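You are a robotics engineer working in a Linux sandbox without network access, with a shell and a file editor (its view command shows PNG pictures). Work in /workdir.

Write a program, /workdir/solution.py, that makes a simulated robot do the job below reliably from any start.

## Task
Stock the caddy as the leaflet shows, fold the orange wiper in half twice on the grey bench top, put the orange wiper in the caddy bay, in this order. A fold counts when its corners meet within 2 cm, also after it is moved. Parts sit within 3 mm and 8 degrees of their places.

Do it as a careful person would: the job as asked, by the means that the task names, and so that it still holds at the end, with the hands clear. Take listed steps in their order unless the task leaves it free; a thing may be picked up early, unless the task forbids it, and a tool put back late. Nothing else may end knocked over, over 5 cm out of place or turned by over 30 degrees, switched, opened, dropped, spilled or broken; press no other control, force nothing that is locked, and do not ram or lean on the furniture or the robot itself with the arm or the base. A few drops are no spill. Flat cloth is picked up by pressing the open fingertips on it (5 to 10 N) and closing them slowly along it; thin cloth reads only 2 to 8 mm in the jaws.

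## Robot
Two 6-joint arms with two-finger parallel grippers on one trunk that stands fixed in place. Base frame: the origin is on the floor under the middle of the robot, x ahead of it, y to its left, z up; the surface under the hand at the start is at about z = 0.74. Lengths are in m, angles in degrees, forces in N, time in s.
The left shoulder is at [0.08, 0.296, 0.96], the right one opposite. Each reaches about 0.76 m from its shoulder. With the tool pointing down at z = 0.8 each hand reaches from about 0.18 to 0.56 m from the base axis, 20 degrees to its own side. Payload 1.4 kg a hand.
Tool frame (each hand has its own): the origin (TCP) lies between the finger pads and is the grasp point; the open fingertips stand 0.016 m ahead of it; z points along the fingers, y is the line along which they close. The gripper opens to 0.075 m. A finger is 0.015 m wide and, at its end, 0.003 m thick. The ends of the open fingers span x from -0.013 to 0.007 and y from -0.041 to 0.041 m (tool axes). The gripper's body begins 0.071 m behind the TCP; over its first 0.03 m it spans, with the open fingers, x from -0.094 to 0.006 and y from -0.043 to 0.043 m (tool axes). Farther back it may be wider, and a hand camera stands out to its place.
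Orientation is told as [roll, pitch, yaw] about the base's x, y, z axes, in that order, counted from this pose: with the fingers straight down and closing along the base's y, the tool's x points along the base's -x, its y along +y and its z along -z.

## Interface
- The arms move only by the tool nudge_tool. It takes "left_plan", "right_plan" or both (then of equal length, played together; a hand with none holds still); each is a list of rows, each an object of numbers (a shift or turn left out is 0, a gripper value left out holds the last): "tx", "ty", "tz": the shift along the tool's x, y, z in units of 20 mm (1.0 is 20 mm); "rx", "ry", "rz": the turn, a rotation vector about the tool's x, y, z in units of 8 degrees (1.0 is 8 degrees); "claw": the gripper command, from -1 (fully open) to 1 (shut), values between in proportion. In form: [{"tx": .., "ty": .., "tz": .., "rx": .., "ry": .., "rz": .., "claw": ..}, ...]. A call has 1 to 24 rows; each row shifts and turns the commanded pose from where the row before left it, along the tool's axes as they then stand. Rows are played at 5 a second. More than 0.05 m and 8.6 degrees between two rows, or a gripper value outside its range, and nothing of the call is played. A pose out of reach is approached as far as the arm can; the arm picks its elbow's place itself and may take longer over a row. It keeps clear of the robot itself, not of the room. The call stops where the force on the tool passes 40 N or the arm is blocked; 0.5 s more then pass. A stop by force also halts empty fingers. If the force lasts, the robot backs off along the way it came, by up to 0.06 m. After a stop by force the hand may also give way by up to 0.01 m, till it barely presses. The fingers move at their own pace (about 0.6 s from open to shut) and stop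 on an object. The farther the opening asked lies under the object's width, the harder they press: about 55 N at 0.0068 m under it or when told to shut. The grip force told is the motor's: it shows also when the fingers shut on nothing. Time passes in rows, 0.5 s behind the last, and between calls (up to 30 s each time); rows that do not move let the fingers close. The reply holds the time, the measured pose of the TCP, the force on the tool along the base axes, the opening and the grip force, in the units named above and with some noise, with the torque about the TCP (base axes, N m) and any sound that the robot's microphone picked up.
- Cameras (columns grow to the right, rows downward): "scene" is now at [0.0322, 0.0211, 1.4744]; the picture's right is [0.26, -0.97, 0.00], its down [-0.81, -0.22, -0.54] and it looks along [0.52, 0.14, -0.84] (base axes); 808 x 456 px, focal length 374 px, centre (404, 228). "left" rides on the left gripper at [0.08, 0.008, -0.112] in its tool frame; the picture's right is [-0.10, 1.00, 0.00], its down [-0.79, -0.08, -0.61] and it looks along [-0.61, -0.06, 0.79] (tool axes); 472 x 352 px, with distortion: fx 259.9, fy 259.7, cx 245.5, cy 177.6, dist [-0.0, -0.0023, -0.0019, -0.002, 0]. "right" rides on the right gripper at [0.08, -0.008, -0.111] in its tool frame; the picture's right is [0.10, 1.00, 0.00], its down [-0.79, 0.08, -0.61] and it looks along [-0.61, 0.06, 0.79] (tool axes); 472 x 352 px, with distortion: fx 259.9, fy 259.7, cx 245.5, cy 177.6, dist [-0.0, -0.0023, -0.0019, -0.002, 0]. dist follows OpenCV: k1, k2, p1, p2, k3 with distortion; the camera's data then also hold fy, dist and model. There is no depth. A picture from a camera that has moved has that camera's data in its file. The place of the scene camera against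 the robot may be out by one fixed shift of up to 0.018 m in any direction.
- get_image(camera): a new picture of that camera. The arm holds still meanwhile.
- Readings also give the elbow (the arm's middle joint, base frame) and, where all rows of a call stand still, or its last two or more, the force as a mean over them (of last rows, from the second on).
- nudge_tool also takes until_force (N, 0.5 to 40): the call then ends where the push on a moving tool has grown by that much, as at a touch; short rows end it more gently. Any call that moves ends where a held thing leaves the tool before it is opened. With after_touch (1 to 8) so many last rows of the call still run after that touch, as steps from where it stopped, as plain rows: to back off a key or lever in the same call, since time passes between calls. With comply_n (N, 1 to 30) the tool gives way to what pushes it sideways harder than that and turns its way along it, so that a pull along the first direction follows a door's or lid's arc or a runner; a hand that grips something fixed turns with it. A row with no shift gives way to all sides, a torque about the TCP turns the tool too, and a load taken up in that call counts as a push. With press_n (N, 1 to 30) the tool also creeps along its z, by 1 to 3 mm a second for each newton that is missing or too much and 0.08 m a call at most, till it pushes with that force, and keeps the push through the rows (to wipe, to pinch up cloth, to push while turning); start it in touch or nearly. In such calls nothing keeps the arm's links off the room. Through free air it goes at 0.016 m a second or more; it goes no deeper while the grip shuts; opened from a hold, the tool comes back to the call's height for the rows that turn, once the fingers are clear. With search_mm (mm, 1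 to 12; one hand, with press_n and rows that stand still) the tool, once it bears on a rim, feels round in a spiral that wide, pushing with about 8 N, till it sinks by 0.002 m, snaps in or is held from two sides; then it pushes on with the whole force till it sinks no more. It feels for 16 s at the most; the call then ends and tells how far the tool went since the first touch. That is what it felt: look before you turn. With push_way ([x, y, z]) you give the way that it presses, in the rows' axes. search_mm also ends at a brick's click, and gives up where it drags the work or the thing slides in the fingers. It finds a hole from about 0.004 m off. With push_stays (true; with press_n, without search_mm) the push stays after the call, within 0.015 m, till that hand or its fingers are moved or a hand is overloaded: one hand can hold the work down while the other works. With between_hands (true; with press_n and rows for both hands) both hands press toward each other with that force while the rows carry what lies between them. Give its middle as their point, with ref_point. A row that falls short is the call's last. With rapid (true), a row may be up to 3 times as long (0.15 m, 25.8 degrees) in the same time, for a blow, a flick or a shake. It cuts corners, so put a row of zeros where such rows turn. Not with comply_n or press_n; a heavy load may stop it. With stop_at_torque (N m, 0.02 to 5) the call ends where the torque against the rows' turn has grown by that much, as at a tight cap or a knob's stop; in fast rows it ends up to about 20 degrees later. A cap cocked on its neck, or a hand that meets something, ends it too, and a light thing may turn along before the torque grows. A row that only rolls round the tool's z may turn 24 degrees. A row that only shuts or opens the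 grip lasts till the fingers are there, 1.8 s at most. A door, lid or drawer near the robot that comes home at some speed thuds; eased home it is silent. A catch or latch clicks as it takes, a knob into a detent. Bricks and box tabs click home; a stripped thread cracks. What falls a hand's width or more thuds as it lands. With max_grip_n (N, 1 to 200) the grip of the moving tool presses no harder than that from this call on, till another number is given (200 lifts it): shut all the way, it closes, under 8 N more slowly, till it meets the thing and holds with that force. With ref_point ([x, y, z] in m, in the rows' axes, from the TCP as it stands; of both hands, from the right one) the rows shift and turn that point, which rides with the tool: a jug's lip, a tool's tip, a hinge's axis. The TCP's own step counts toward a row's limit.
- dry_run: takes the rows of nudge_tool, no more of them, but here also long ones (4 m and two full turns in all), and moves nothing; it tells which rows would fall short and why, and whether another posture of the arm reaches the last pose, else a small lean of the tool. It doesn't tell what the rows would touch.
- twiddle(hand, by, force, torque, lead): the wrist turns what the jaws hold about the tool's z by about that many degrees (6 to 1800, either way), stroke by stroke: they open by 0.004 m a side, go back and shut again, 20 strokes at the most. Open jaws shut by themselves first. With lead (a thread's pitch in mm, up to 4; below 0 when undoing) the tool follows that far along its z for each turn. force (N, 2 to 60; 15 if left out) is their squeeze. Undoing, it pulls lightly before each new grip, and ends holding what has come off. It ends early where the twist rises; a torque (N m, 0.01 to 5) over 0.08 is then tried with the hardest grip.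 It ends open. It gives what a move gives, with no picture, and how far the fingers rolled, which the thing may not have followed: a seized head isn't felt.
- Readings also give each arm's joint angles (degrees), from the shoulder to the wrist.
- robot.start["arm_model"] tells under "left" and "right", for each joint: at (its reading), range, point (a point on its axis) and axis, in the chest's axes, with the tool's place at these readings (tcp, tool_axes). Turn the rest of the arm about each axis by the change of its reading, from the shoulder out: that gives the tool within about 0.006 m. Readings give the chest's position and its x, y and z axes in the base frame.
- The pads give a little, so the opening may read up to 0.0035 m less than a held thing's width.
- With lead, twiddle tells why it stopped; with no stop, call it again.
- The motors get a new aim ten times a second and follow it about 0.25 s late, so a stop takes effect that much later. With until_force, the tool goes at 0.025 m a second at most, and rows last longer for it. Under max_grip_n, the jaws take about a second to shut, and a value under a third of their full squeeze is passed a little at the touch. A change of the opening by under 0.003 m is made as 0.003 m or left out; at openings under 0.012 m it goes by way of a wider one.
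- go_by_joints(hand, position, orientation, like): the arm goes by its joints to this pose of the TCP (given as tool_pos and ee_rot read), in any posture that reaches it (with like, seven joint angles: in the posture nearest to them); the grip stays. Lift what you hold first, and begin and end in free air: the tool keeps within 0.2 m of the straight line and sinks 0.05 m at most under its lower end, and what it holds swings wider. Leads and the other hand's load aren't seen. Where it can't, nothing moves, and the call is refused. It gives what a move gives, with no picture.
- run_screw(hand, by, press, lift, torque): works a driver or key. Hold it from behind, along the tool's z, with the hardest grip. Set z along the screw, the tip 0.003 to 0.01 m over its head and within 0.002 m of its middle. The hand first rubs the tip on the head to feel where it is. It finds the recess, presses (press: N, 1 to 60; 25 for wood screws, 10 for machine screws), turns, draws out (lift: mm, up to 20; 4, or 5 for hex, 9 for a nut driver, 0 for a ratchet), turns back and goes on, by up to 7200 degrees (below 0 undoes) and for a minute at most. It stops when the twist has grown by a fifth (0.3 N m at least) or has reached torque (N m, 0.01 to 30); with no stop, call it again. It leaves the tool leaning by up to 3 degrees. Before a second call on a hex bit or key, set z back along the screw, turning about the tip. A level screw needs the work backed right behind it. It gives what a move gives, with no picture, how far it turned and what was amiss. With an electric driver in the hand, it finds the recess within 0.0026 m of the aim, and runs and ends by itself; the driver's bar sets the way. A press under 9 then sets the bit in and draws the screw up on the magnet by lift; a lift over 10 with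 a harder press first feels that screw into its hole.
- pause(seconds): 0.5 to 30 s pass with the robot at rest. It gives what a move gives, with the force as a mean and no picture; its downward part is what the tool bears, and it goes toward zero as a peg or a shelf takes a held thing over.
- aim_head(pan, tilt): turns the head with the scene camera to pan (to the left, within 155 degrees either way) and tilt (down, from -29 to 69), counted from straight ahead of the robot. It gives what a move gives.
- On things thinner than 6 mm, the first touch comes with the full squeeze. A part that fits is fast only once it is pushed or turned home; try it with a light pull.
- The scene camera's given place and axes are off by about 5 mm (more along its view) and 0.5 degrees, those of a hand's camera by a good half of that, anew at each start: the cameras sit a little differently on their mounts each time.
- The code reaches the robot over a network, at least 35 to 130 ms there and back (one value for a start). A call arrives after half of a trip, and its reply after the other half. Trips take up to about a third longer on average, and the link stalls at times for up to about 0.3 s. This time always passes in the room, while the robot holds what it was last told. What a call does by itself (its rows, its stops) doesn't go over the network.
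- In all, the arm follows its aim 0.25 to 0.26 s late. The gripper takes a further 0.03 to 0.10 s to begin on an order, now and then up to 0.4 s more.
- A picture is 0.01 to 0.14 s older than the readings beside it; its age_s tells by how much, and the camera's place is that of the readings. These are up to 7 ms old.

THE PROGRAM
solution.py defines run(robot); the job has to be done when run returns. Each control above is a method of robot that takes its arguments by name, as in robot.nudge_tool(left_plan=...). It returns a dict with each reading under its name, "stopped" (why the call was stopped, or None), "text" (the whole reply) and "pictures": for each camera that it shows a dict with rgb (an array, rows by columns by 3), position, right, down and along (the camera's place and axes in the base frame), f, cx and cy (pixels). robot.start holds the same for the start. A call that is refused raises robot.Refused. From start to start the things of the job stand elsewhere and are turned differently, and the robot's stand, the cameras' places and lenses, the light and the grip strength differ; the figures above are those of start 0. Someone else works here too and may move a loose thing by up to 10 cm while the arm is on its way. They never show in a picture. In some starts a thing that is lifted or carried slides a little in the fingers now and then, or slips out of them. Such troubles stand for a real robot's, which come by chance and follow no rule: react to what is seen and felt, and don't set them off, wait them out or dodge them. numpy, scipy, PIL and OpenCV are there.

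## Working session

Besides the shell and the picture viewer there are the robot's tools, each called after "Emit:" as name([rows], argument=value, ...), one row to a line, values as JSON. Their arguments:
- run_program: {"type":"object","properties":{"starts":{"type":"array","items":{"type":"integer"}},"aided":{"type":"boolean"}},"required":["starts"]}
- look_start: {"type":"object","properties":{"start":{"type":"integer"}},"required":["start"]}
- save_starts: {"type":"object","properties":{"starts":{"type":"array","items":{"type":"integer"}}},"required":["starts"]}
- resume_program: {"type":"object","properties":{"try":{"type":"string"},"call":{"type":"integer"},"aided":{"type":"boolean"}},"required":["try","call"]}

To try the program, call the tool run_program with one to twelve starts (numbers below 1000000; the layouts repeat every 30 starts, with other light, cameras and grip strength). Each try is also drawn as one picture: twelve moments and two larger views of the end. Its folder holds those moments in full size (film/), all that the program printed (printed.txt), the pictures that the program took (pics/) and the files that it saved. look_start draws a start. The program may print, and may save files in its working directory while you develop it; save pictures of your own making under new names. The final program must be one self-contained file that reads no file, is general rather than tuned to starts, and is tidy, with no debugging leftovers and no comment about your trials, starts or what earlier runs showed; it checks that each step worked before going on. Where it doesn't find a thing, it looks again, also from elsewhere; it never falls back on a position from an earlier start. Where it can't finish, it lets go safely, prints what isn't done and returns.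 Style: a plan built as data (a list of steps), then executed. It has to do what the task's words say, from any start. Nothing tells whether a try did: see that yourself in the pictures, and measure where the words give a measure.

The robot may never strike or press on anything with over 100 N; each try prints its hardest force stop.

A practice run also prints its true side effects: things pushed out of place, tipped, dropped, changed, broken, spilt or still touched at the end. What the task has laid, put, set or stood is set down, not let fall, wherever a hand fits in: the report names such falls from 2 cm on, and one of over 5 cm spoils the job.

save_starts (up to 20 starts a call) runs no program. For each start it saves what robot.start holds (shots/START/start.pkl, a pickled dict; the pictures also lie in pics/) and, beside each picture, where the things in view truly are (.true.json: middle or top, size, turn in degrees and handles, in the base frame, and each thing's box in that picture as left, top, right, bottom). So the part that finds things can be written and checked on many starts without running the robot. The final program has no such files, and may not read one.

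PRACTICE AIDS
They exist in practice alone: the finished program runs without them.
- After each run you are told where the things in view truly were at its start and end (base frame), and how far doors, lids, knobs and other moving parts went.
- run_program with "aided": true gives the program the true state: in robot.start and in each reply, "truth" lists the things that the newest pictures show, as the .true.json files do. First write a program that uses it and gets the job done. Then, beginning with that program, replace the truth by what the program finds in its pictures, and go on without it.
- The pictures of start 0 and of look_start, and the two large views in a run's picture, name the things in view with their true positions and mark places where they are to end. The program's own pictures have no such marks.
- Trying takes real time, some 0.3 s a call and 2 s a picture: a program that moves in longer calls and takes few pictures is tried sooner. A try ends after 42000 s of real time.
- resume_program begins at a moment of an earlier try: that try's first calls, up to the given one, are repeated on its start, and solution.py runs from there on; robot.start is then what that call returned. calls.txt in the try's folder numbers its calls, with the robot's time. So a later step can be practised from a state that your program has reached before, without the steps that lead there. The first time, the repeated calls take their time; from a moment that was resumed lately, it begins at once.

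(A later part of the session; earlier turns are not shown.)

```bash
cd /workdir/dev; cat src/50_stocking.py; grep -n "parts_loop" -r *.py | head; ./RR.sh 147
```

```text
# ---------------------------------------------------------------- stocking the caddy

PART_GRIP = 20.0
# Where a part's axis crosses the pads, in the tool's frame: well inside, near the rear corner, near the front corner.
PAD_POINTS = np.array([(-0.003, 0, 0.004), (0.001, 0, 0.011), (-0.006, 0, 0.012)])
TOOL_Y = np.array([0.0, 1.0, 0.0])
TAKING_GAP, LEAVING_GAP, OVER, CLEAR, DETOUR = 0.012, 0.008, 0.032, 0.105, 25.0
# Where a part is aimed, beside its socket as seen, in one try after another.
FEELING_ROUND = np.array([0, 0, 2, 2, 2, 3.5, 3.5, 3.5, 0])[:, None] / 1000 * level(np.array([0, 0, 0, 120, 240, 60, 180, 300, 0]))


@dataclass
class Way:
    """How the hand comes to a part's place: how the part lies in the tool's frame and where the tool's y points.

    The hand comes straight down from a height, and to that height from above and behind.
    It stops short where the fingers would meet the floor.
    """

    held: Part
    across: np.ndarray = None
    height: float = OVER
    short: float = 0.0
    cost: float = np.inf

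    def pose(self, place, rise=0.0):
        return shifted(place.frame(self.across) @ np.linalg.inv(self.held.frame(TOOL_Y)), (self.short + rise) * UP)

    def clear_of(self, place):
        pose = self.pose(place)
        return shifted(pose, backing(pose[:3, :3]))


def backing(axes):
    """The shift from a part's place to above all parts, so far back that the hand's camera shows the place."""
    lean = np.degrees(np.arccos(np.clip(-axes[..., 2:, 2], -1, 1)))
    return CLEAR * UP - unit(axes[..., 2] * [1, 1, 0]) * 0.003 * np.clip(lean - 20, 0, 45)


def width_held(held):
    """The part's width where its axis passes nearest to the pads' middle."""
    height = (PAD_POINTS[0] - held.foot) @ held.axis
    return 2 * held.kind.radius_at(min(height - 0.006, held.kind.length - 0.001))


def grips_for(kind, plain=False):
    """The ways in which a part may lie in the tool's frame, and what each costs."""
    height = np.clip(kind.shoulder - 0.007, 0.037, 0.058)
    spots = [(height, PAD_POINTS[0], 0), (height, PAD_POINTS[1], 5), (height, PAD_POINTS[2], 5)]
    if kind.radii[-2] > 0.007 and kind.length > kind.shoulder:
        spots.append((kind.length - 0.002, PAD_POINTS[2], 15))
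    grips = [(Part(kind, point - height * axis, axis), cost + (angle / 40) ** 2)
             for height, point, cost in spots[:1 if plain else None] for angle in range(-140, 141, 5)
             for axis in [-np.array([np.sin(np.radians(angle)), 0, np.cos(np.radians(angle))])]]
    return [held for held, _ in grips], np.array([cost for _, cost in grips])


def strain(arm, points, axes):
    """A cost that grows toward the ends of an arm's reach and has no bound beyond them."""
    spare, angle = arm.leeway(points, axes)
    costs = sum(weight * np.maximum(1 - left / wanted, 0) ** 2 for weight, left, wanted in ((8, spare, 0.04), (20, spare, 0.015), (20, angle, 10)))
    return np.where((spare > 0.003) & (angle > 1), costs, np.inf)


def ways_to(room, place, grips, play):
    """For each grip the cheapest way to a place, with the jaws open by a play."""
    kind, arm = place.kind, room.arms[PART_HAND]
    across = level(np.arange(0, 360, 6)) @ place.frame()[:3, :3].T
    poses = place.frame(across) @ np.linalg.inv([held.frame(TOOL_Y) for held in grips])[:, None]
    points, axes = poses[..., :3, 3], poses[..., :3, :3]
    sunk = room.floor(place.middle) - (points + tip_in(axes))[..., 2] + (kind.radius + 0.003) * np.abs(axes[..., 2, 1])
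    grip, spin = np.nonzero((axes[..., 2, 2] < -0.15) & (sunk < (0.012 if room.held else 0.0005)) & (strain(arm, points, axes) < np.inf))
    sunk = np.maximum(sunk[grip, spin], 0)
    points, axes, widths = points[grip, spin] + sunk[:, None] * UP, axes[grip, spin], np.array([width_held(held) for held in grips])[grip]
    near = replace(room, parts={each: part for each, part in room.parts.items() if each != kind and np.linalg.norm(part.foot - place.foot) < 0.25})
    load = place.foot + np.linspace(kind.radius, kind.length - 0.006, 4)[:, None] * place.axis

    def cost_at(shifts, loaded=True):
        gaps = np.zeros(len(points))
        for width in np.unique(widths.round(4)):
            some = widths.round(4) == width
            middles, radii = arm_balls(PART_HAND, (points + shifts)[some], axes[some], width + play)
            gaps[some] = near.clearance((middles, radii + 0.004 * (radii > 0.0075)))
        if loaded:
            gaps = np.minimum(gaps, near.distance(load + (shifts + 0 * points)[:, None]).min(1) - kind.radius)
        return 30 * np.maximum(1 - gaps / 0.007, 0) ** 2 + 30000 * np.maximum(0.001 - gaps, 0) + strain(arm, points + shifts, axes)

    back, ways = backing(axes), [Way(held) for held in grips]
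    rising = [np.maximum(cost_at((2 * OVER * UP + back) / 3), cost_at((OVER * UP + 2 * back) / 3)), 2 + np.maximum(cost_at(0.06 * UP), cost_at(0.09 * UP))]
    costs = ((solve_arm(PART_HAND, points, axes)[0][:, 5] / 70) ** 4 + 2000 * sunk + np.maximum(cost_at(0, False), cost_at(OVER * UP))
             + 0.5 * np.maximum(cost_at(back), np.min(rising, 0)))
    for k, (cost, steep) in enumerate(zip(costs, np.argmin(rising, 0))):
        if cost < min(ways[grip[k]].cost, 170 if room.held else 90):
            ways[grip[k]] = Way(grips[grip[k]], across[spin[k]], (OVER, 0.09)[steep], sunk[k], cost)
    return ways


def costs_to(room, place, grips):
    return np.array([way.cost for way in ways_to(room, place, grips, LEAVING_GAP if place.seated else TAKING_GAP)])


def spare_places(room, kind, lying):
    """Free places for a part at several distances from the arm, standing and, if asked, lying."""
    points = Chart((room.front + 0.05, room.caddy[1, 3] - 0.05), (0.6, room.wall - 0.08), 0.01).points(0.0).reshape(-1, 3)
    points[:, 2] = room.floor(points)
    free = room.distance(points + 0.015 * UP, but=kind)
    reach, places = np.linalg.norm((points - arm_root(PART_HAND))[:, :2], axis=1), []
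    for wanted in (0.3, 0.38, 0.46, 0.54):
        best = (np.minimum(free, 0.09) - np.abs(reach - wanted)).argmax()
        if free[best] > 0.035:
            places.append(Part(kind, points[best]))
        if lying and free[best] > 0.055 and wanted < 0.5:
            outward = heading_of(points[best] - arm_root(PART_HAND))
            places += [Part(kind, points[best] + kind.radius * UP - axis * kind.length / 2, axis) for axis in level(outward + np.arange(0, 360, 90))]
    return places


def plan_leg(room, kind):
    """The way to take a part, unless it is held, and where to put it: into its socket, or down for a better grip."""
    seat, part = kind.seat(room.caddy), room.parts.get(kind)
    for plain in (True, False):
        grips, own = ([room.held], 0) if room.held else grips_for(kind, plain)
        takes = [Way(room.held, cost=0.0)] if room.held else ways_to(room, part, grips, TAKING_GAP)
        costs = own + np.array([way.cost for way in takes])
        totals = costs + costs_to(room, seat, grips)
        dbg('direct', kind.name, plain, round(costs.min(), 1), round(totals.min(), 1))  #dbg
        if totals.min() < (np.inf if room.held else 45 if plain else 70):
            return takes[totals.argmin()], seat, totals.min()
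    if np.isinf(costs.min()):
        return None, None, np.inf
    lying = room.held.axis[2] > -0.5 if room.held else part.tilt > 45
    places, (every, dear) = [seat] + spare_places(room, kind, lying), grips_for(kind)
    table = np.array([costs_to(room, place, every) for place in places])
    legs, to_go = DETOUR + (table[:, None] + table + dear).min(-1), np.r_[0, [np.inf] * (len(places) - 1)]
    for _ in range(2):
        to_go = np.minimum(to_go, (legs + to_go).min(1))
    totals = costs + (np.array([costs_to(room, place, grips) for place in places]) if room.held else table) + to_go[:, None]
    place, grip = np.unravel_index(totals.argmin(), totals.shape)
    dbg('detour', kind.name, places[place].foot, places[place].axis, round(totals.min(), 1))  #dbg
    return takes[grip], places[place], totals.min()


def sight_held(view, held):
    """How the held part lies in the tool's frame, by the hand's picture; it may have slid downward in the jaws."""
    hidden, maps, part = cover(view), paints_of(view), held.moved(view.tool)
    across, pivot = view.tool[:3, 1], (PAD_POINTS[0] - held.foot) @ held.axis
    fits = []
    for start in (part, best_match(maps, part, np.outer(np.arange(-0.012, 0.025, 0.002), -UP), [part.axis], hidden)[0]):
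        def prior(each):
            shift = each.foot - start.foot + pivot * (each.axis - start.axis)
            return np.r_[shift / [0.0012, 0.0012, 0.005], shift @ across / 0.001, (each.axis - start.axis) / 0.015]

        fitted, share = fit_part(view, start, hidden, prior)
        fits.append((share + match_part(maps, part.kind, fitted.foot[None], fitted.axis, hidden)[0] + 0.05 * (start is part), share, fitted))
    _, share, fitted = max(fits, key=lambda fit: fit[0])
    dbg_part('held', view, None, fitted, fits[0][0], fits[1][0], share, 1e3 * fitted.apart(part))  #dbg
    return fitted.moved(np.linalg.inv(view.tool)) if share > 0.5 else held


def sight_seat(view, room, search=0):
    """The held part's socket, put right across the line of sight by the rings that the hand's picture shows."""
    kind, hidden = room.held.kind, cover(view, [room.held.moved(view.tool), *room.parts.values()])
    sighting = sight_deck(view, room.caddy, 0, hidden) or search and sight_deck(view, room.caddy, search, hidden)
    mouth, off = carry(room.caddy, kind.socket), np.zeros(3)
    if sighting and sighting.marks >= 60:
        off, sight = carry(sighting.caddy, kind.socket) - mouth, unit(mouth - view.eye)
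        off -= (off @ sight) * sight
    dbg('deck', view.n, sighting and sighting.marks, np.round(1e3 * off, 1))  #dbg
    astray = np.linalg.norm(off) > 0.005 if sighting else (~hidden(carry(room.caddy, ring_samples(32)[0]))).mean() > 0.6
    if search and astray and not room.just_surveyed:
        raise Trouble("the caddy is not where it was")
    return kind.seat(shifted(room.caddy, off))


def go(rig, *poses, **options):
    """Take the parts' hand through poses."""
    stopped = rig.move({PART_HAND: poses}, **options)
    if stopped:
        raise Trouble(f"a move was cut short ({stopped})")


def set_jaws(rig, opening, **options):
    rig.shift({PART_HAND: np.zeros(3)}, jaws={PART_HAND: opening}, rest=2, **options)


def resight(rig, room, part, within):
    """A part as the hand's camera shows it now, if it shows its place."""
    view = rig.look(PART_HAND)
    seen, merit = sight_part(view, room, part, within) if shows(view, room, part) else (part, LIKELY)
    if merit < LIKELY:
        del room.parts[part.kind]
        raise Trouble(f"the {part.kind.name} is not where it should be")
    return seen


def pick_up(rig, room, part, way):
    """Come down on a part, sighted on the way, take it and lift it clear."""
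    arm, kind, width = rig.arms[PART_HAND], part.kind, width_held(way.held)
    travel(rig, room, {PART_HAND: way.clear_of(part)}, BENCH_Z + 0.14, jaws={PART_HAND: width + TAKING_GAP}, rest=1)
    part = resight(rig, room, part, 0.008)
    go(rig, way.pose(part, way.height), way.pose(part, OVER), step=0.025, rest=1)
    part = resight(rig, room, part, 0.005)
    go(rig, way.pose(part, OVER - 0.008), way.pose(part), step=0.012)
    rig.settle({PART_HAND: way.pose(part)}, within=0.003, tries=1)
    held, room.last_hold = part.moved(np.linalg.inv(arm.pose)), part.foot
    set_jaws(rig, SHUT, max_grip_n=PART_GRIP)
    dbg('grip', kind.name, round(width, 4), arm.opening, np.round(1e3 * (held.foot - way.held.foot), 1))  #dbg
    del room.parts[kind]
    if not -0.0045 < arm.opening - width < 0.002:
        set_jaws(rig, width + TAKING_GAP)
        raise Trouble(f"the fingers missed the {kind.name}")
    room.held = Part(kind, held.foot * [1, 0, 1], unit(held.axis * [1, 0, 1]))
    go(rig, way.pose(part, OVER), way.pose(part, way.height), way.clear_of(part), step=0.03)


def way_with_held(room, place):
    way = ways_to(room, place, [room.held], LEAVING_GAP if place.seated else TAKING_GAP)[0]
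    if way.across is None:
        raise Trouble(f"the {place.kind.name} cannot be put down as it is held")
    return way


def sink(rig, room, way, seat):
    """Lower the held part from over its socket into it; where it meets the deck, lift it again and tell so."""
    def rise():
        return room.held.moved(rig.arms[PART_HAND].pose).foot[2] - seat.foot[2]

    go(rig, way.pose(seat, OVER - 0.002), way.pose(seat, OVER - 0.005), step=0.004)
    go(rig, way.pose(seat, OVER - 0.007), way.pose(seat, OVER - 0.009), step=0.004, touching=rise() < 0.023)
    dbg_sink('over', rig, room, seat)  #dbg
    go(rig, way.pose(seat, 0.011), step=0.004, touching=True)
    dbg_sink('in', rig, room, seat)  #dbg
    if rise() < 0.015:
        go(rig, way.pose(seat, -0.002), step=0.006, touching=True)
        dbg_sink('down', rig, room, seat)  #dbg
    if rise() < 0.007:
        return True
    go(rig, way.pose(seat, OVER + 0.012), way.pose(seat, OVER), step=0.012, rest=1)
    return False


def put_down(rig, room, place):
    """Lower the held part to a place, sighting it and its socket on the way; let go and see that it is there."""
    kind = place.kind
    travel(rig, room, {PART_HAND: way_with_held(room, place).clear_of(place)}, BENCH_Z + 0.14, rest=1)
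    view = rig.look(PART_HAND)
    room.held, room.last_hold = sight_held(view, room.held), place.foot
    place = sight_seat(view, room, search=30) if place.seated else place
    way = way_with_held(room, place)
    go(rig, way.pose(place, way.height), way.pose(place, OVER), step=0.02, rest=1)
    for aside in FEELING_ROUND:
        view = rig.look(PART_HAND)
        way.held = room.held = sight_held(view, room.held)
        if not place.seated:
            go(rig, way.pose(place, 0.008), step=0.008)
            go(rig, way.pose(place, -0.002), step=0.004, touching=True)
            break
        place = sight_seat(view, room)
        if sink(rig, room, way, replace(place, foot=place.foot + aside)):
            break
    else:
        go(rig, way.pose(place, way.height), way.clear_of(place), step=0.03)
        set_aside(rig, room)
        raise Trouble(f"the {kind.name} does not go into its socket")
    set_jaws(rig, width_held(room.held) + (LEAVING_GAP if place.seated else TAKING_GAP), touching=True)
    room.held, room.parts[kind], room.just_surveyed = None, replace(place, sure=True), False
    rig.move({PART_HAND: [way.pose(place, rise) for rise in (0.005, 0.012, 0.02, OVER)]}, touching=True)
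    go(rig, way.pose(place, way.height), way.clear_of(place), step=0.03, rest=1)
    seen = resight(rig, room, room.parts[kind], 0.003 if place.seated else 0.012)
    if not place.seated:
        room.parts[kind] = seen


def set_aside(rig, room):
    """Put the held part down in the free place that the hand gets to best."""
    places = spare_places(room, room.held.kind, lying=True)
    put_down(rig, room, min(places, key=lambda place: costs_to(room, place, [room.held])[0]))


def stock(kind, rig, room):
    """Bring a part into its socket, by way of other places where one grip does not do."""
    for _ in range(4):
        if kind not in room.parts and not room.held:
            raise Trouble(f"the {kind.name} is not found")
        way, place, cost = plan_leg(room, kind)
        if np.isinf(cost):
            raise Trouble(f"the hand finds no way with the {kind.name}")
        if not room.held:
            pick_up(rig, room, room.parts[kind], way)
        put_down(rig, room, place)
        if place.seated:
            return


def is_seated(kind, room):
    return kind in room.parts and room.parts[kind].seated


def regain_parts(rig, room):
    """After trouble: feel whether a part is still held, rise straight up and find everything anew."""
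    arm = rig.arms[PART_HAND]
    if room.held:
        set_jaws(rig, SHUT, max_grip_n=PART_GRIP)
        if arm.opening < 0.007:
            room.held, room.last_hold = None, at_height(arm.point, BENCH_Z)
    if arm.point[2] < BENCH_Z + 0.12:
        rig.move({PART_HAND: [shifted(arm.pose, 0.04 * UP), shifted(arm.pose, backing(arm.pose[:3, :3]))]}, step=0.02)
    survey_room(rig, room)

cur.py:31:        room=find_room(rig.look('scene'),rig.arms); room.caddy=caddy; parts_loop(rig,room,until)
mix.py:6:        room=find_room(rig.look('scene'),rig.arms); room.caddy=caddy; parts_loop(rig,room,until)
147_start0: unfold- turnover- turnover- drawback- drawback- unfold+c239 fold1(28/28)+c258 !'s_corners_do_not_meet align(33/16)- fold2(59)+c348 !'s_corners_do_not_meet tidy(58)- t 671.5
147_start1: unfold+c127 fold1(32/29)+c146 align(6/10)+c169 fold2(39)+c193 tidy(34)+c213 stow(63)+c233 bay(37)+c254 fetch- unfold- t 703.2
147_start10: unfold+c82 fold1(35/36)+c102 !'s_corners_do_not_meet align(4/21)- unfold+c240 fold1(15/36)+c259 align(3/7)+c283 fold2(38)+c307 !'s_corners_do_not_meet tidy(54)- stow(44)+c373 !'s_corners_do_not_meet bay(30)- t 680.3
147_start15: unfold+c85 fold1(29/35)+c105 align(7/6)+c130 fold2(33)+c152 tidy(47)+c173 stow(52)+c190 bay(52)+c194 fetch- unfold+c287 fold1(33/30)+c307 align(6/20)+c352 t 636.0
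147_start2: unfold+c98 fold1(27/27)+c117 align(12/7)+c179 fold2(37)+c200 !he_wiper_where_it_lies tidy(37)- stow(53)- !id_not_catch_the_wiper fetch- fetch- unfold+c335 fold1(27/32)+c354 t 623.2
147_start22: unfold+c92 fold1(27/51)+c112 !'s_corners_do_not_meet align(31/30)- fold2(199)- unfold- drawback+c327 fold1(57/55)+c346 align(23/12)+c406 t 701.0
147_start25: unfold- turnover- drawback+c137 fold1(92/46)+c158 align(15/14)+c187 fold2(30)+c211 !'s_corners_do_not_meet tidy(20)- stow(32)+c284 !'s_corners_do_not_meet bay(45)- fetch- unfold+c410 t 696.8
147_start3: unfold- !id_not_catch_the_wiper unfold- !he_wiper_where_it_lies unfold- unfold+c301 fold1(21/32)+c320 align(4/18)+c364 t 647.5
147_start4: unfold- unfold- turnover+c238 fold1(32/30)+c258 align(13/5)+c282 fold2(37)+c304 tidy(43)+c338 stow(60)+c357 t 640.2
147_start5: unfold+c108 fold1(28/26)+c127 !'s_corners_do_not_meet align(33/98)- !id_not_catch_the_wiper unfold- !id_not_catch_the_wiper unfold- unfold- unfold+c409 t 720.8
147_start6: unfold- unfold- turnover+c206 fold1(17/30)+c225 align(2/8)+c250 fold2(30)+c273 !'s_corners_do_not_meet tidy(48)- stow(26)+c347 !'s_corners_do_not_meet bay(40)- t 676.8
147_start7: !ped_out_of_the_fingers unfold- unfold+c186 fold1(28/18)+c205 !'s_corners_do_not_meet align(30/25)- fold2(69)+c291 !'s_corners_do_not_meet tidy(58)- stow(44)+c361 t 639.9
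```

```bash
cd /workdir/runs; for s in 1 4 6 15 25 2 10; do echo "== $s"; grep -E "\] (ST|PLIES|RESULT|closed)" 147_start$s/log.txt | sed -E 's/^\[[0-9]+s (c[0-9]+) t[0-9.]+\]/\1/' | awk '/RESULT align/{p=1} p' | grep -v "RESULT unfold" | cut -c1-110 | head -38; done
```

```text
== 1
c169 RESULT align True
c180 closed [0.0023]
c189 ST down (-4,-3,2) (-6,-20,24) (4,-37,25) all 45
c193 ST fold2 (-4,-3,3) (-12,-20,4) (-6,-37,11) all 39
c193 RESULT fold2 True
c195 PLIES 54 worst 22 l: shift (14,16) toperr (-5,20) lowerr (0,-4)
c195 ST look (-4,-3,3) (-12,-20,4) (-6,-37,11) all 39
c204 closed [0.0038]
c211 PLIES 56 worst 3 l: shift (3,-3) toperr (-16,24) lowerr (0,-4)
c211 ST look (-4,-3,2) (1,-4,3) (17,-25,16) all 34
c213 ST tidy (-4,-3,2) (1,-4,3) (17,-25,16) all 34
c213 RESULT tidy True
c224 closed [0.0041]
c227 ST hang (-15,11,25) (-16,12,45) (-6,32,71) all 78
c229 ST down (-17,-14,16) (-18,-30,12) (-1,-56,28) all 63
c233 ST stow (-17,-13,15) (-18,-29,12) (-3,-56,28) all 63
c233 RESULT stow True
c235 PLIES 64 worst 32 l: shift (18,29) toperr (-11,30) lowerr (1,2)
c235 ST look (-17,-13,15) (-18,-29,12) (-3,-56,28) all 63
c244 closed [0.0041]
c252 PLIES 66 worst 4 l: shift (-0,2) toperr (-8,22) lowerr (1,2)
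c252 ST look (23,-6,6) (-2,-3,13) (12,-22,27) all 37
c254 ST bay (23,-6,6) (-2,-3,13) (12,-22,27) all 37
c254 RESULT bay True
c261 closed [0.0023]
c268 RESULT fetch False
c278 closed [0.0017]
c297 closed [0.0023]
c316 closed [0.0017]
c334 closed [0.0026]
c358 closed [0.0]
c372 closed [0.0012]
== 4
c282 RESULT align True
c291 closed [0.0018]
c300 ST down (0,-3,4) (1,-29,36) (12,-46,38) all 61
c304 ST fold2 (0,0,4) (-10,-18,4) (1,-27,25) all 37
c304 RESULT fold2 True
c306 PLIES 81 worst 20 l: shift (12,17) toperr (-10,8) lowerr (-1,-3)
c306 ST look (0,0,4) (-10,-18,4) (1,-27,25) all 37
c313 closed [0.0024]
c320 PLIES 83 worst 22 l: shift (11,19) toperr (-20,24) lowerr (-1,-3)
c320 ST look (0,0,4) (-9,-20,4) (11,-45,5) all 47
c328 closed [0.0037]
c336 PLIES 85 worst 5 l: shift (1,-4) toperr (-22,36) lowerr (0,-2)
c336 ST look (1,2,3) (0,-2,4) (24,-34,7) all 43
c338 ST tidy (1,2,3) (0,-2,4) (24,-34,7) all 43
c338 RESULT tidy True
c348 closed [0.004]
c351 ST hang (-24,26,10) (-30,12,35) (-25,32,76) all 86
c353 ST down (-20,-3,0) (-29,-29,5) (-3,-60,8) all 61
c357 ST stow (-20,-3,0) (-29,-29,5) (-3,-59,8) all 60
c357 RESULT stow True
== 6
c250 RESULT align True
c260 closed [0.0024]
c269 ST down (0,2,2) (-5,-19,16) (4,-32,25) all 41
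c273 ST fold2 (0,2,2) (-8,-16,4) (4,-23,18) all 30
c273 RESULT fold2 True
c275 PLIES 75 worst 20 l: shift (11,17) toperr (-8,8) lowerr (4,2)
c275 ST look (0,2,2) (-8,-16,4) (4,-23,18) all 30
c284 closed [0.0022]
c292 PLIES 77 worst 22 l: shift (-16,8) toperr (9,2) lowerr (4,1)
c292 ST look (0,2,2) (-8,-15,2) (13,-9,18) all 27
c301 closed [0.0021]
c309 PLIES 79 worst 14 l: shift (11,11) toperr (4,0) lowerr (4,1)
c309 ST look (0,3,2) (-11,-12,0) (-8,-9,16) all 20
c317 closed [0.0019]
c326 PLIES 81 worst 36 l: shift (-26,-0) toperr (-0,3) lowerr (4,1)
c326 ST look (-1,3,2) (-12,-4,1) (26,-4,31) all 48
c330 ST tidy (-1,3,2) (-12,-4,1) (26,-4,31) all 48
c330 RESULT tidy False
c338 closed [0.0065]
c341 ST hang (0,9,5) (-15,11,14) (-5,39,30) all 49
c343 ST down (-2,18,-6) (-18,11,-6) (-9,11,20) all 28
c347 ST stow (-2,17,-6) (-19,12,-6) (-11,11,18) all 26
c347 RESULT stow True
c349 PLIES 89 worst 13 l: shift (-9,-5) toperr (3,5) lowerr (-20,11)
c349 ST look (-2,17,-6) (-19,12,-6) (-11,11,18) all 26
c356 closed [0.0032]
c363 PLIES 91 worst 29 l: shift (19,15) toperr (-0,-1) lowerr (-18,10)
c363 ST look (-7,21,-1) (-32,-20,-1) (-29,2,9) all 48
c370 closed [0.0037]
c378 PLIES 93 worst 23 l: shift (-14,3) toperr (4,-0) lowerr (-22,2)
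c378 ST look (-11,18,0) (-9,-10,11) (-4,7,21) all 30
c387 closed [0.004]
c394 PLIES 95 worst 18 l: shift (7,5) toperr (-2,-3) lowerr (-32,-4)
c394 ST look (-24,12,0) (-36,-16,5) (-31,2,18) all 40
c397 ST bay (-24,12,0) (-36,-16,5) (-31,2,18) all 40
c397 RESULT bay False
== 15
c130 RESULT align True
c139 closed [0.0026]
c148 ST down (0,-5,0) (28,-27,-2) (4,-30,16) all 39
c152 ST fold2 (0,-5,1) (-7,-11,0) (-2,-32,6) all 33
c152 RESULT fold2 True
c154 PLIES 43 worst 12 l: shift (1,-5) toperr (2,27) lowerr (2,-6)
c154 ST look (0,-5,1) (-7,-11,0) (-2,-32,6) all 33
c162 closed [0.0026]
c171 PLIES 45 worst 6 l: shift (6,5) toperr (6,37) lowerr (2,-5)
c171 ST look (-2,-9,-1) (-8,-38,-3) (-7,-45,13) all 47
c173 ST tidy (-2,-9,-1) (-8,-38,-3) (-7,-45,13) all 47
c173 RESULT tidy True
c181 closed [0.0031]
c184 ST hang (2,3,11) (13,8,35) (-5,21,67) all 70
c186 ST down (3,-4,-1) (14,-22,-5) (-1,-52,5) all 52
c190 ST stow (3,-4,-1) (14,-21,-5) (-3,-52,5) all 52
c190 RESULT stow True
c192 PLIES 53 worst 5 l: shift (-2,2) toperr (7,47) lowerr (-0,-3)
c192 ST look (3,-4,-1) (14,-21,-5) (-3,-52,5) all 52
c194 ST bay (3,-4,-1) (14,-21,-5) (-3,-52,5) all 52
c194 RESULT bay True
c201 closed [0.0018]
c208 RESULT fetch False
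c219 closed [0.0026]
c239 closed [0.0024]
c256 closed [0.0022]
c277 closed [0.002]
c298 closed [0.0022, 0.0022]
c300 ST hang L (-22,-10,30) R (-9,-10,29)
c303 ST down L (30,-13,3) R (28,-6,8)
c307 ST fold1 L (30,-13,4) R (28,-6,8)
c307 RESULT fold1 True
c310 PLIES 84 worst 36 l: shift (-32,9) toperr (6,-0) lowerr (1,-4) r: shift (-30,6) toperr (3,-1) lowerr (-2,
c310 ST look L (30,-13,4) R (28,-6,8)
c320 closed [0.002, 0.002]
c330 PLIES 88 worst 23 l: shift (3,-5) toperr (4,-3) lowerr (0,-2) r: shift (20,-15) toperr (0,-1) lowerr (0,-
c330 ST look L (-4,6,4) R (-17,15,5)
c340 closed [0.0022, 0.0022]
== 25
c187 RESULT align True
c197 closed [0.0022]
c207 ST down (6,4,11) (-4,-13,15) (10,-27,27) all 39
c211 ST fold2 (6,5,11) (-4,-11,12) (3,-21,21) all 30
c211 RESULT fold2 True
c213 PLIES 64 worst 17 l: shift (9,8) toperr (-5,13) lowerr (-2,-2)
c213 ST look (6,5,11) (-4,-11,12) (3,-21,21) all 30
c222 closed [0.0032]
c231 PLIES 66 worst 18 l: shift (-0,16) toperr (-10,-1) lowerr (-2,-3)
c231 ST look (4,0,7) (1,-19,11) (12,-18,12) all 25
c240 closed [0.003]
c248 PLIES 68 worst 16 l: shift (4,9) toperr (0,-1) lowerr (-2,-2)
c248 ST look (8,10,8) (-2,-8,8) (3,-5,7) all 21
c255 closed [0.0027]
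c262 PLIES 70 worst 28 l: shift (4,4) toperr (-6,1) lowerr (-5,-12)
c262 ST look (10,10,7) (0,-7,8) (9,-7,13) all 20
c266 ST tidy (10,10,7) (0,-7,8) (9,-7,13) all 20
c266 RESULT tidy False
c275 closed [0.003]
c278 ST hang (-24,26,9) (-21,36,36) (-17,36,43) all 59
c280 ST down (4,2,8) (8,-20,8) (12,-27,12) all 32
c284 ST stow (4,3,8) (8,-20,8) (11,-27,12) all 32
c284 RESULT stow True
c286 PLIES 78 worst 22 l: shift (-1,22) toperr (-5,8) lowerr (2,3)
c286 ST look (4,3,8) (8,-20,8) (11,-27,12) all 32
c295 closed [0.0027]
c303 PLIES 80 worst 29 l: shift (9,28) toperr (-19,5) lowerr (2,3)
c303 ST look (4,3,8) (-3,-26,9) (16,-30,5) all 35
c312 closed [0.0024]
c319 PLIES 82 worst 21 l: shift (9,11) toperr (-31,3) lowerr (2,3)
c319 ST look (8,17,14) (0,-1,9) (30,-3,6) all 31
c326 closed [0.0024]
c333 PLIES 84 worst 24 l: shift (11,12) toperr (-38,18) lowerr (2,3)
c333 ST look (10,17,14) (0,-1,8) (37,-18,4) all 45
c336 ST bay (10,17,14) (0,-1,8) (37,-18,4) all 45
c336 RESULT bay False
c344 closed [0.0022]
c352 RESULT fetch False
== 2
c179 RESULT align True
c187 closed [0.0023]
c196 ST down (-6,2,3) (-3,-23,9) (-8,-34,7) all 36
c200 ST fold2 (-6,3,3) (-6,-22,2) (-10,-34,4) all 37
c200 RESULT fold2 True
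c202 PLIES 54 worst 39 l: shift (11,36) toperr (2,-1) lowerr (4,-1)
c202 ST look (-6,3,3) (-6,-22,2) (-10,-34,4) all 37
c206 ST tidy (-6,3,3) (-6,-22,2) (-10,-34,4) all 37
c206 RESULT tidy False
c215 closed [0.0106]
c219 ST hang (-19,8,5) (-9,2,44) (-12,3,61) all 62
c221 ST down (-10,40,13) (-4,4,7) (-13,-10,9) all 50
c225 ST stow (-10,40,12) (-4,5,8) (-13,-13,7) all 53
c225 RESULT stow False
c232 closed [0.0]
c235 RESULT fetch False
c242 closed [0.0023]
c249 RESULT fetch False
c262 closed [0.0038]
c275 closed [0.0023]
c293 closed [0.0031]
c306 closed [0.0025]
c325 closed [0.002]
c345 closed [0.002, 0.0022]
c347 ST hang L (-7,-10,32) R (17,-6,23)
c350 ST down L (31,-6,3) R (15,-6,-21)
c354 ST fold1 L (31,-6,3) R (16,-6,-21)
c354 RESULT fold1 True
== 10
c167 RESULT align False
c179 closed [0.0032]
c193 closed [0.002]
c210 closed [0.002]
c230 closed [0.0027]
c250 closed [0.0022, 0.0022]
c252 ST hang L (-3,17,34) R (-5,14,-1)
c255 ST down L (33,14,5) R (-1,15,1)
c259 ST fold1 L (33,14,5) R (-1,15,1)
c259 RESULT fold1 True
c262 PLIES 66 worst 38 l: shift (-33,-14) toperr (3,-3) lowerr (1,-3) r: shift (5,-13) toperr (2,-4) lowerr (3
c262 ST look L (33,14,5) R (-1,15,1)
c272 closed [0.002, 0.002]
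c281 PLIES 70 worst 3 l: shift (6,1) toperr (1,-2) lowerr (-2,-2) r: shift (2,-3) toperr (4,-1) lowerr (5,-3)
c281 ST look L (-6,-1,3) R (3,1,1)
c283 ST align L (-6,-1,3) R (3,1,1)
c283 RESULT align True
c293 closed [0.0022]
c303 ST down (-6,-5,6) (8,-56,44) (11,-56,41) all 72
c307 ST fold2 (-6,-5,5) (-10,-17,14) (-11,-33,14) all 37
c307 RESULT fold2 True
c309 PLIES 82 worst 14 l: shift (8,13) toperr (4,18) lowerr (-2,-2)
c309 ST look (-6,-5,5) (-10,-17,14) (-11,-33,14) all 37
c318 closed [0.0045]
c327 PLIES 84 worst 30 l: shift (3,29) toperr (-2,-9) lowerr (-1,-2)
c327 ST look (-2,-32,12) (9,-1,17) (0,-23,36) all 43
c334 closed [0.0]
c336 PLIES 86 worst 25 l: shift (6,25) toperr (-4,-0) lowerr (-1,-3)
c336 ST look (-8,-27,1) (10,5,13) (-2,-27,26) all 39
c343 closed [0.002]
c352 PLIES 88 worst 33 l: shift (-4,20) toperr (23,3) lowerr (-2,-27)
c352 ST look (-9,-14,2) (8,8,15) (-19,-38,4) all 54
c356 ST tidy (-9,-14,2) (8,8,15) (-19,-38,4) all 54
c356 RESULT tidy False
c364 closed [0.0032]
c367 ST hang (-10,5,3) (4,31,17) (-5,6,42) all 43
c369 ST down (-7,5,9) (21,-10,12) (-16,-33,10) all 44
c373 ST stow (-7,5,9) (21,-10,12) (-16,-34,11) all 44
```

```bash
cd /workdir/dev; cat full.py; ls ../runs/147_start6 | head -150 | tr '\n' ' '; python3 full.py 4 1.0 147_start6:69,73,75,85,87,88,89,90 
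```

```text
import sys,glob,pickle,numpy as np,cv2
from lib import *
# full.py cols scale RUN:n,n : whole pictures upright with true corners
cols=int(sys.argv[1]); S=float(sys.argv[2]); ims=[]
for a in sys.argv[3:]:
    R,ns=a.split(':'); fs=sorted(glob.glob(f'../runs/{R}*/v*.pkl'))
    for n in ns.split(','):
        if int(n)>=len(fs): continue
        n=max(min(int(n),len(fs)-1),-len(fs)); v=load_view(fs[int(n)]); im=v.rgb; w=v.truth.get('orange wiper'); c=v.project(np.array(w['own_corners'])) if w else []
        if v.cam=='scene':
            m=v.project(np.array(w['centre'])).astype(int); im=cv2.resize(cv2.getRectSubPix(im,(236,176),tuple(map(float,m))),(472,352),interpolation=cv2.INTER_CUBIC); c=(c-m+[118,88])*2
        else: im=im[::-1,::-1]; c=np.array([471,351])-c if w else []
        im=cv2.resize(np.ascontiguousarray(im),None,fx=S,fy=S,interpolation=cv2.INTER_CUBIC); im=np.clip(im*1.2,0,255).astype(np.uint8)[...,::-1].copy(); cv2.putText(im,fs[int(n)].split('/')[-1][:-4],(2,14),0,0.5,(0,255,0))
        for k,p in enumerate(c): cv2.circle(im,tuple(int(x*S) for x in p),2,[(255,0,0),(0,255,0),(255,255,0),(255,0,255)][k],-1)
        ims.append(im)
while len(ims)%cols: ims.append(ims[0]*0)
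cv2.imwrite('../view/v.png',np.vstack([np.hstack(ims[i:i+cols]) for i in range(0,len(ims),cols)]))
calls.txt film film.png log.txt moves.txt pics printed.txt s000_cal.pkl s061_plies.pkl s065_plies.pkl s076_plies.pkl s078_plies.pkl s080_plies.pkl s082_plies.pkl s090_plies.pkl s092_plies.pkl s094_plies.pkl s096_plies.pkl solution.py v000_scene.pkl v001_scene.pkl v002_right.pkl v003_right.pkl v004_scene.pkl v005_scene.pkl v006_scene.pkl v007_right.pkl v008_right.pkl v009_scene.pkl v010_scene.pkl v011_scene.pkl v012_left.pkl v013_left.pkl v014_scene.pkl v015_scene.pkl v016_scene.pkl v017_right.pkl v018_right.pkl v019_scene.pkl v020_right.pkl v021_right.pkl v022_scene.pkl v023_right.pkl v024_right.pkl v025_scene.pkl v026_scene.pkl v027_scene.pkl v028_right.pkl v029_right.pkl v030_scene.pkl v031_scene.pkl v032_scene.pkl v033_right.pkl v034_right.pkl v035_scene.pkl v036_scene.pkl v037_scene.pkl v038_left.pkl v039_left.pkl v040_scene.pkl v041_scene.pkl v042_scene.pkl v043_right.pkl v044_right.pkl v045_scene.pkl v046_scene.pkl v047_left.pkl v048_right.pkl v049_left.pkl v050_right.pkl v051_scene.pkl v052_scene.pkl v053_left.pkl v054_right.pkl v055_scene.pkl v056_left.pkl v057_right.pkl v058_scene.pkl v059_left.pkl v060_right.pkl v061_left.pkl v062_right.pkl v063_left.pkl v064_right.pkl v065_scene.pkl v066_right.pkl v067_right.pkl v068_scene.pkl v069_right.pkl v070_scene.pkl v071_right.pkl v072_scene.pkl v073_right.pkl v074_scene.pkl v075_left.pkl v076_left.pkl v077_left.pkl v078_left.pkl v079_left.pkl v080_left.pkl v081_left.pkl v082_scene.pkl v083_right.pkl v084_right.pkl v085_scene.pkl v086_right.pkl v087_right.pkl v088_scene.pkl v089_left.pkl v090_left.pkl v091_left.pkl v092_left.pkl v093_left.pkl v094_left.pkl v095_left.pkl v096_scene.pkl 
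```

```bash
cd /workdir/dev; python3 full.py 4 1.0 147_start6:65,67,68,70,72,73,74,75,84,85,86,87 
```

```text
(no output)
```

View /workdir/view/v.png

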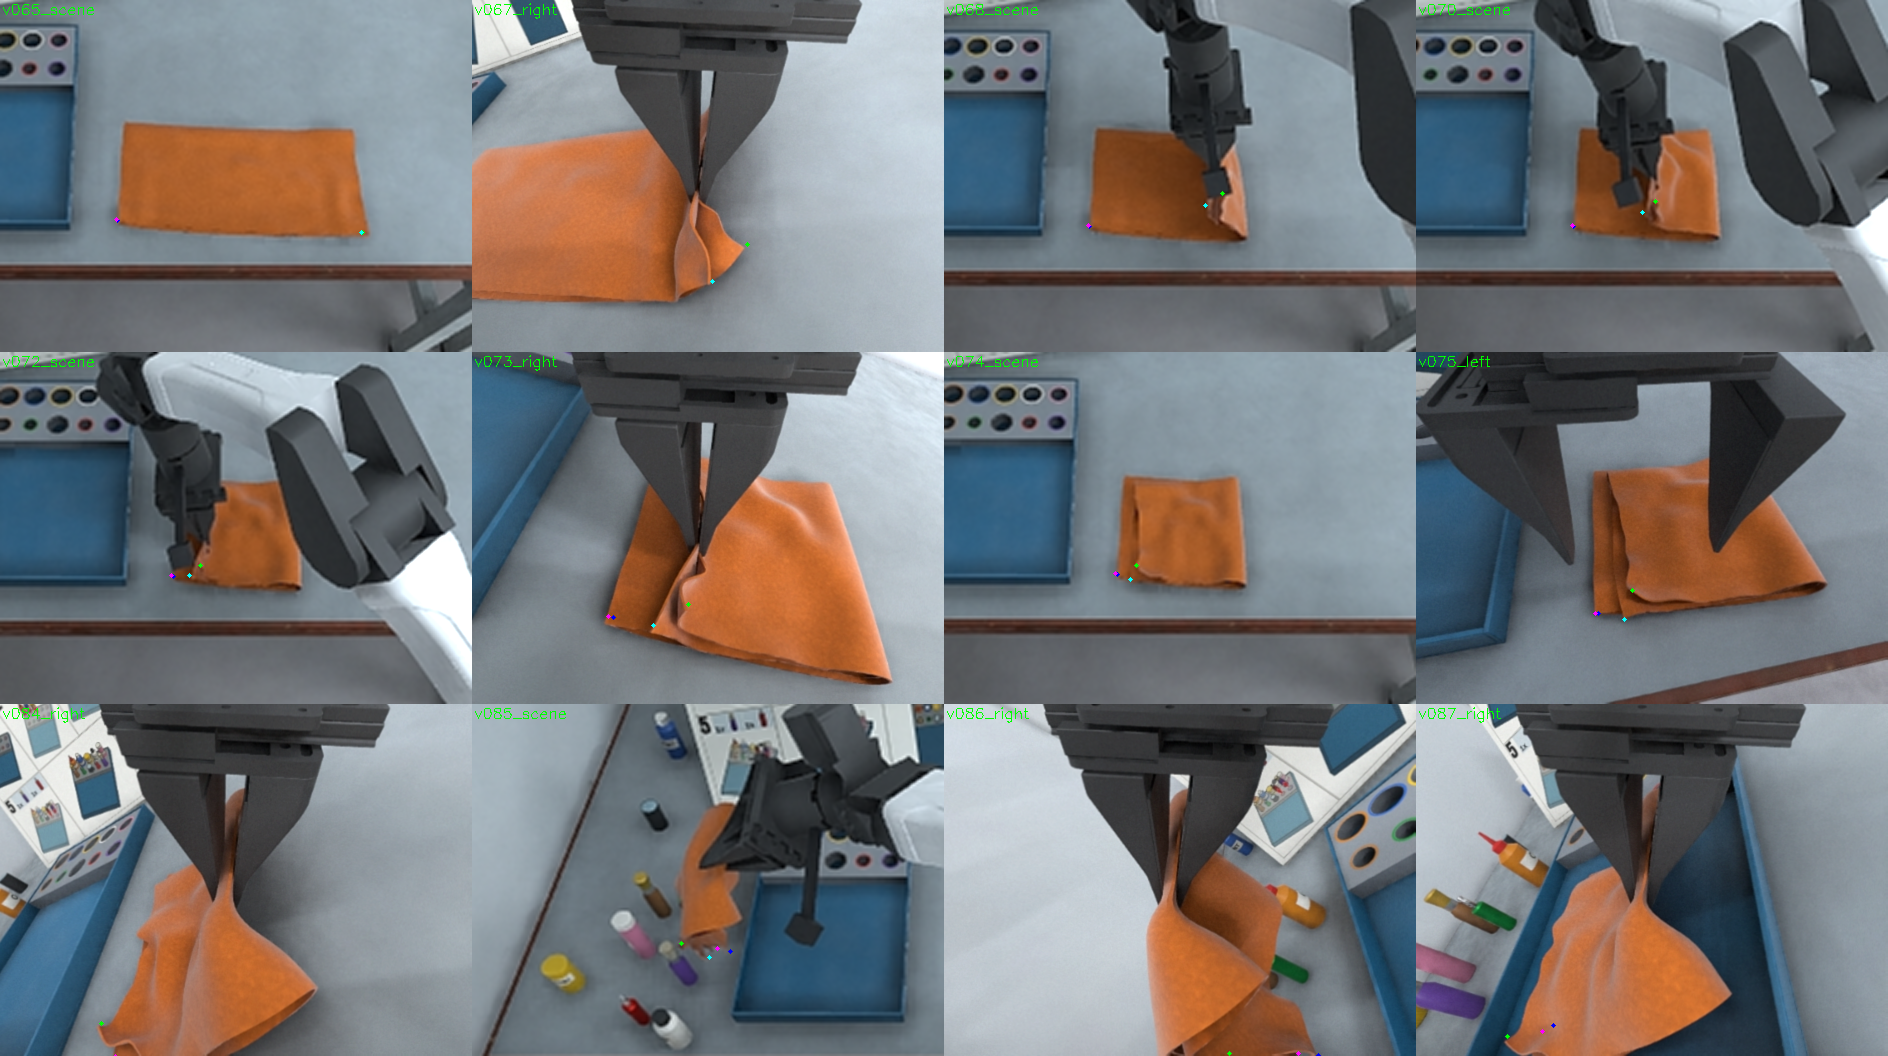

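```bash
cd /workdir/dev; ls -t | head -70 | tr '\n' ' '; ls /workdir; ls *.md *.txt ../*.md 2>/dev/null; cd ../runs; for d in $(ls -d *_* | awk -F_ '!s[$1]++' | sort -n); do f=$d/solution.py; [ -f $f ] && python3 - $f <<'PY'
import re,sys,hashlib
s=open(sys.argv[1]).read()
m=re.findall(r'def (stow\w*)\(.*?\):\n\s*(""".*?""")?',s,re.S)
if m: print(sys.argv[1].split('/')[0],[(a,b[3:110]) for a,b in m])
PY
done | awk '{k=$0; sub(/^[^ ]+ /,"",k); if(k!=p) print; p=k}'
```

```text
lib.py calcache.pkl cur.py q23.py loop.py RR.sh dbg.py src mix.py r7.py r6.py r5.py r4.py r3.py old_66q.py old_64h.py s3.py e1.py f2.py s2.py s1.py a1.py r2.py old_66p.py r1.py d2.py d1.py q21.py c50t.py old_66o.py q22.py old_66n.py q20.py f1.py q11a.txt q11.py q10.py q9.py r15.py rooms.py r14.py r13.py r12.py feat1.pkl feat0.pkl r11.py hyp1.pkl hyp0.pkl r10.py build.py r9.py r8.py held136.pkl cat136.pkl tu.py q8.py q7.py q6.py q5.py q4.py q3.py q2.py q1.py t_f.py old_66m.py t_far.py old_66l.py c54.py full.py old_66k.py NOTES.md
dev
pics
runs
shots
solution.py
start0
view
q11a.txt
078_start25 [('stow', 'Lift the folded cloth by its open end and lay it in the bay, crease first."""')]
104_start25 [('stow', '')]
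105_start0 [('stow_wiper', 'Lift the folded cloth by its open end and lay it out in the bay, from the left to the right."""')]
123_start4 [('stow_wiper', '')]
128_start4 [('stow_wiper', 'Hang the folded cloth from its near corners and lay it out in the bay, toward the robot."""')]
134_start4 [('stow_wiper', 'Hang the folded cloth from its near edge and lay it out in the bay, toward the robot."""')]
140_start22 [('stow_wiper', 'Hang the folded cloth from its second crease and lay it out in the bay, from left to right."""')]
```

```bash
cd /workdir/runs; for r in 078 105 128 134; do f=$(ls -d ${r}_* | head -1)/solution.py; echo "=== $f"; python3 - $f <<'PY'
import re,sys
s=open(sys.argv[1]).read()
m=re.search(r'def stow\w*\(.*?\n\n\n',s,re.S); print(m[0][:1800])
PY
done; for r in 078 079 080 104 105 106 107 108 109 110 111 112 113 114 115 116 117 118 119 120 121 122 123 124 125 126 127 128 129 130 131 132 133 134 135 136 137 138 139 140 141 142 144 145; do for d in ${r}_*; do [ -f $d/log.txt ] && grep -h -E "# (fold2|stow|bay).* all" $d/log.txt | sed -E 's/.*# ([a-z0-9_]+).* all ([0-9.]+).*/\1:\2/' | tr '\n' ' ' | sed "s/^/$d /;s/$/\n/" ; done; done | grep stow
```

```text
=== 078_start25/solution.py
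def stow(rig, room, outline):
    """Lift the folded cloth by its open end and lay it in the bay, crease first."""
    ahead, across = room.caddy[:3, :2].T
    end = at_height(carry(room.caddy, BAY_MIDDLE), BAY_Z) - HALF_SIDE / 2 * ahead
    goal = Hem.straight({hand: end + side * FOLDED_WIDTH / 2 * across for hand, side in SIDE.items()}, ahead)
    holds = choose_holds(room, goal.pinches(BAY_Z - BENCH_Z + PLY, turns=(0, 15, 30)))
    axes = {hand: hold.axes for hand, hold in holds.items()}
    take_hem(rig, room, hem_toward(outline, 165), 0.004)
    tracks = goal.track(STOWING)
    rig.shift(dict.fromkeys(SIDE, 0.04 * UP), step=0.02)
    carry_wiper(rig, room, {hand: at_height(tip, tracks[hand][0][2]) + 0.05 * ahead for hand, tip in tips(rig).items()},
                {hand: arm.pose[:3, :3] for hand, arm in rig.arms.items()})
    carry_wiper(rig, room, {hand: track[0] for hand, track in tracks.items()}, axes)
    rig.take(rig.robot.pause(seconds=2))
    rig.look_round(); FE('hanging')  #dbg
    lead_wiper(rig, room, {hand: track[1:] for hand, track in tracks.items()}, axes, step=0.015)
    set_down(rig, holds)



=== 105_start0/solution.py
=== 128_start4/solution.py
=== 134_start4/solution.py
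104_start25 stowed:0.0197 
108_start10 fold2:0.0373 stow:0.0397 
115_start10 fold2:0.0745 stow:0.0767 
116_start10 fold2:0.0269 stow:0.0347 
119_start3 fold2:0.0395 stow:0.0914 
120_start10 fold2:0.0248 stow:0.1932 
120_start2 fold2:0.0385 stow:0.0418 
120_start22 fold2:0.0592 stow:0.0313 stow:0.0642 
120_start4 fold2:0.0405 stow:0.0075 
120_start6 fold2:0.0443 stow:0.0566 
132_start4 fold2:0.0839 stow:0.1085 
134_start4 fold2:0.0454 stow:0.0499 
135_start4 fold2:0.0258 stow:0.1151 
137_start0 fold2:0.0399 fold2:0.018 stow:0.0911 
137_start22 fold2:0.0232 stow:0.1791 
137_start7 fold2:0.0251 stow:0.1566 
140_start22 fold2:0.0326 stow:0.0404 
145_start0 fold2:0.0338 stow:0.0417 Traceback (most recent call last):
  File "<stdin>", line 3, in <module>
TypeError: 'NoneType' object is not subscriptable
Traceback (most recent call last):
  File "<stdin>", line 3, in <module>
TypeError: 'NoneType' object is not subscriptable
Traceback (most recent call last):
  File "<stdin>", line 3, in <module>
TypeError: 'NoneType' object is not subscriptable
```

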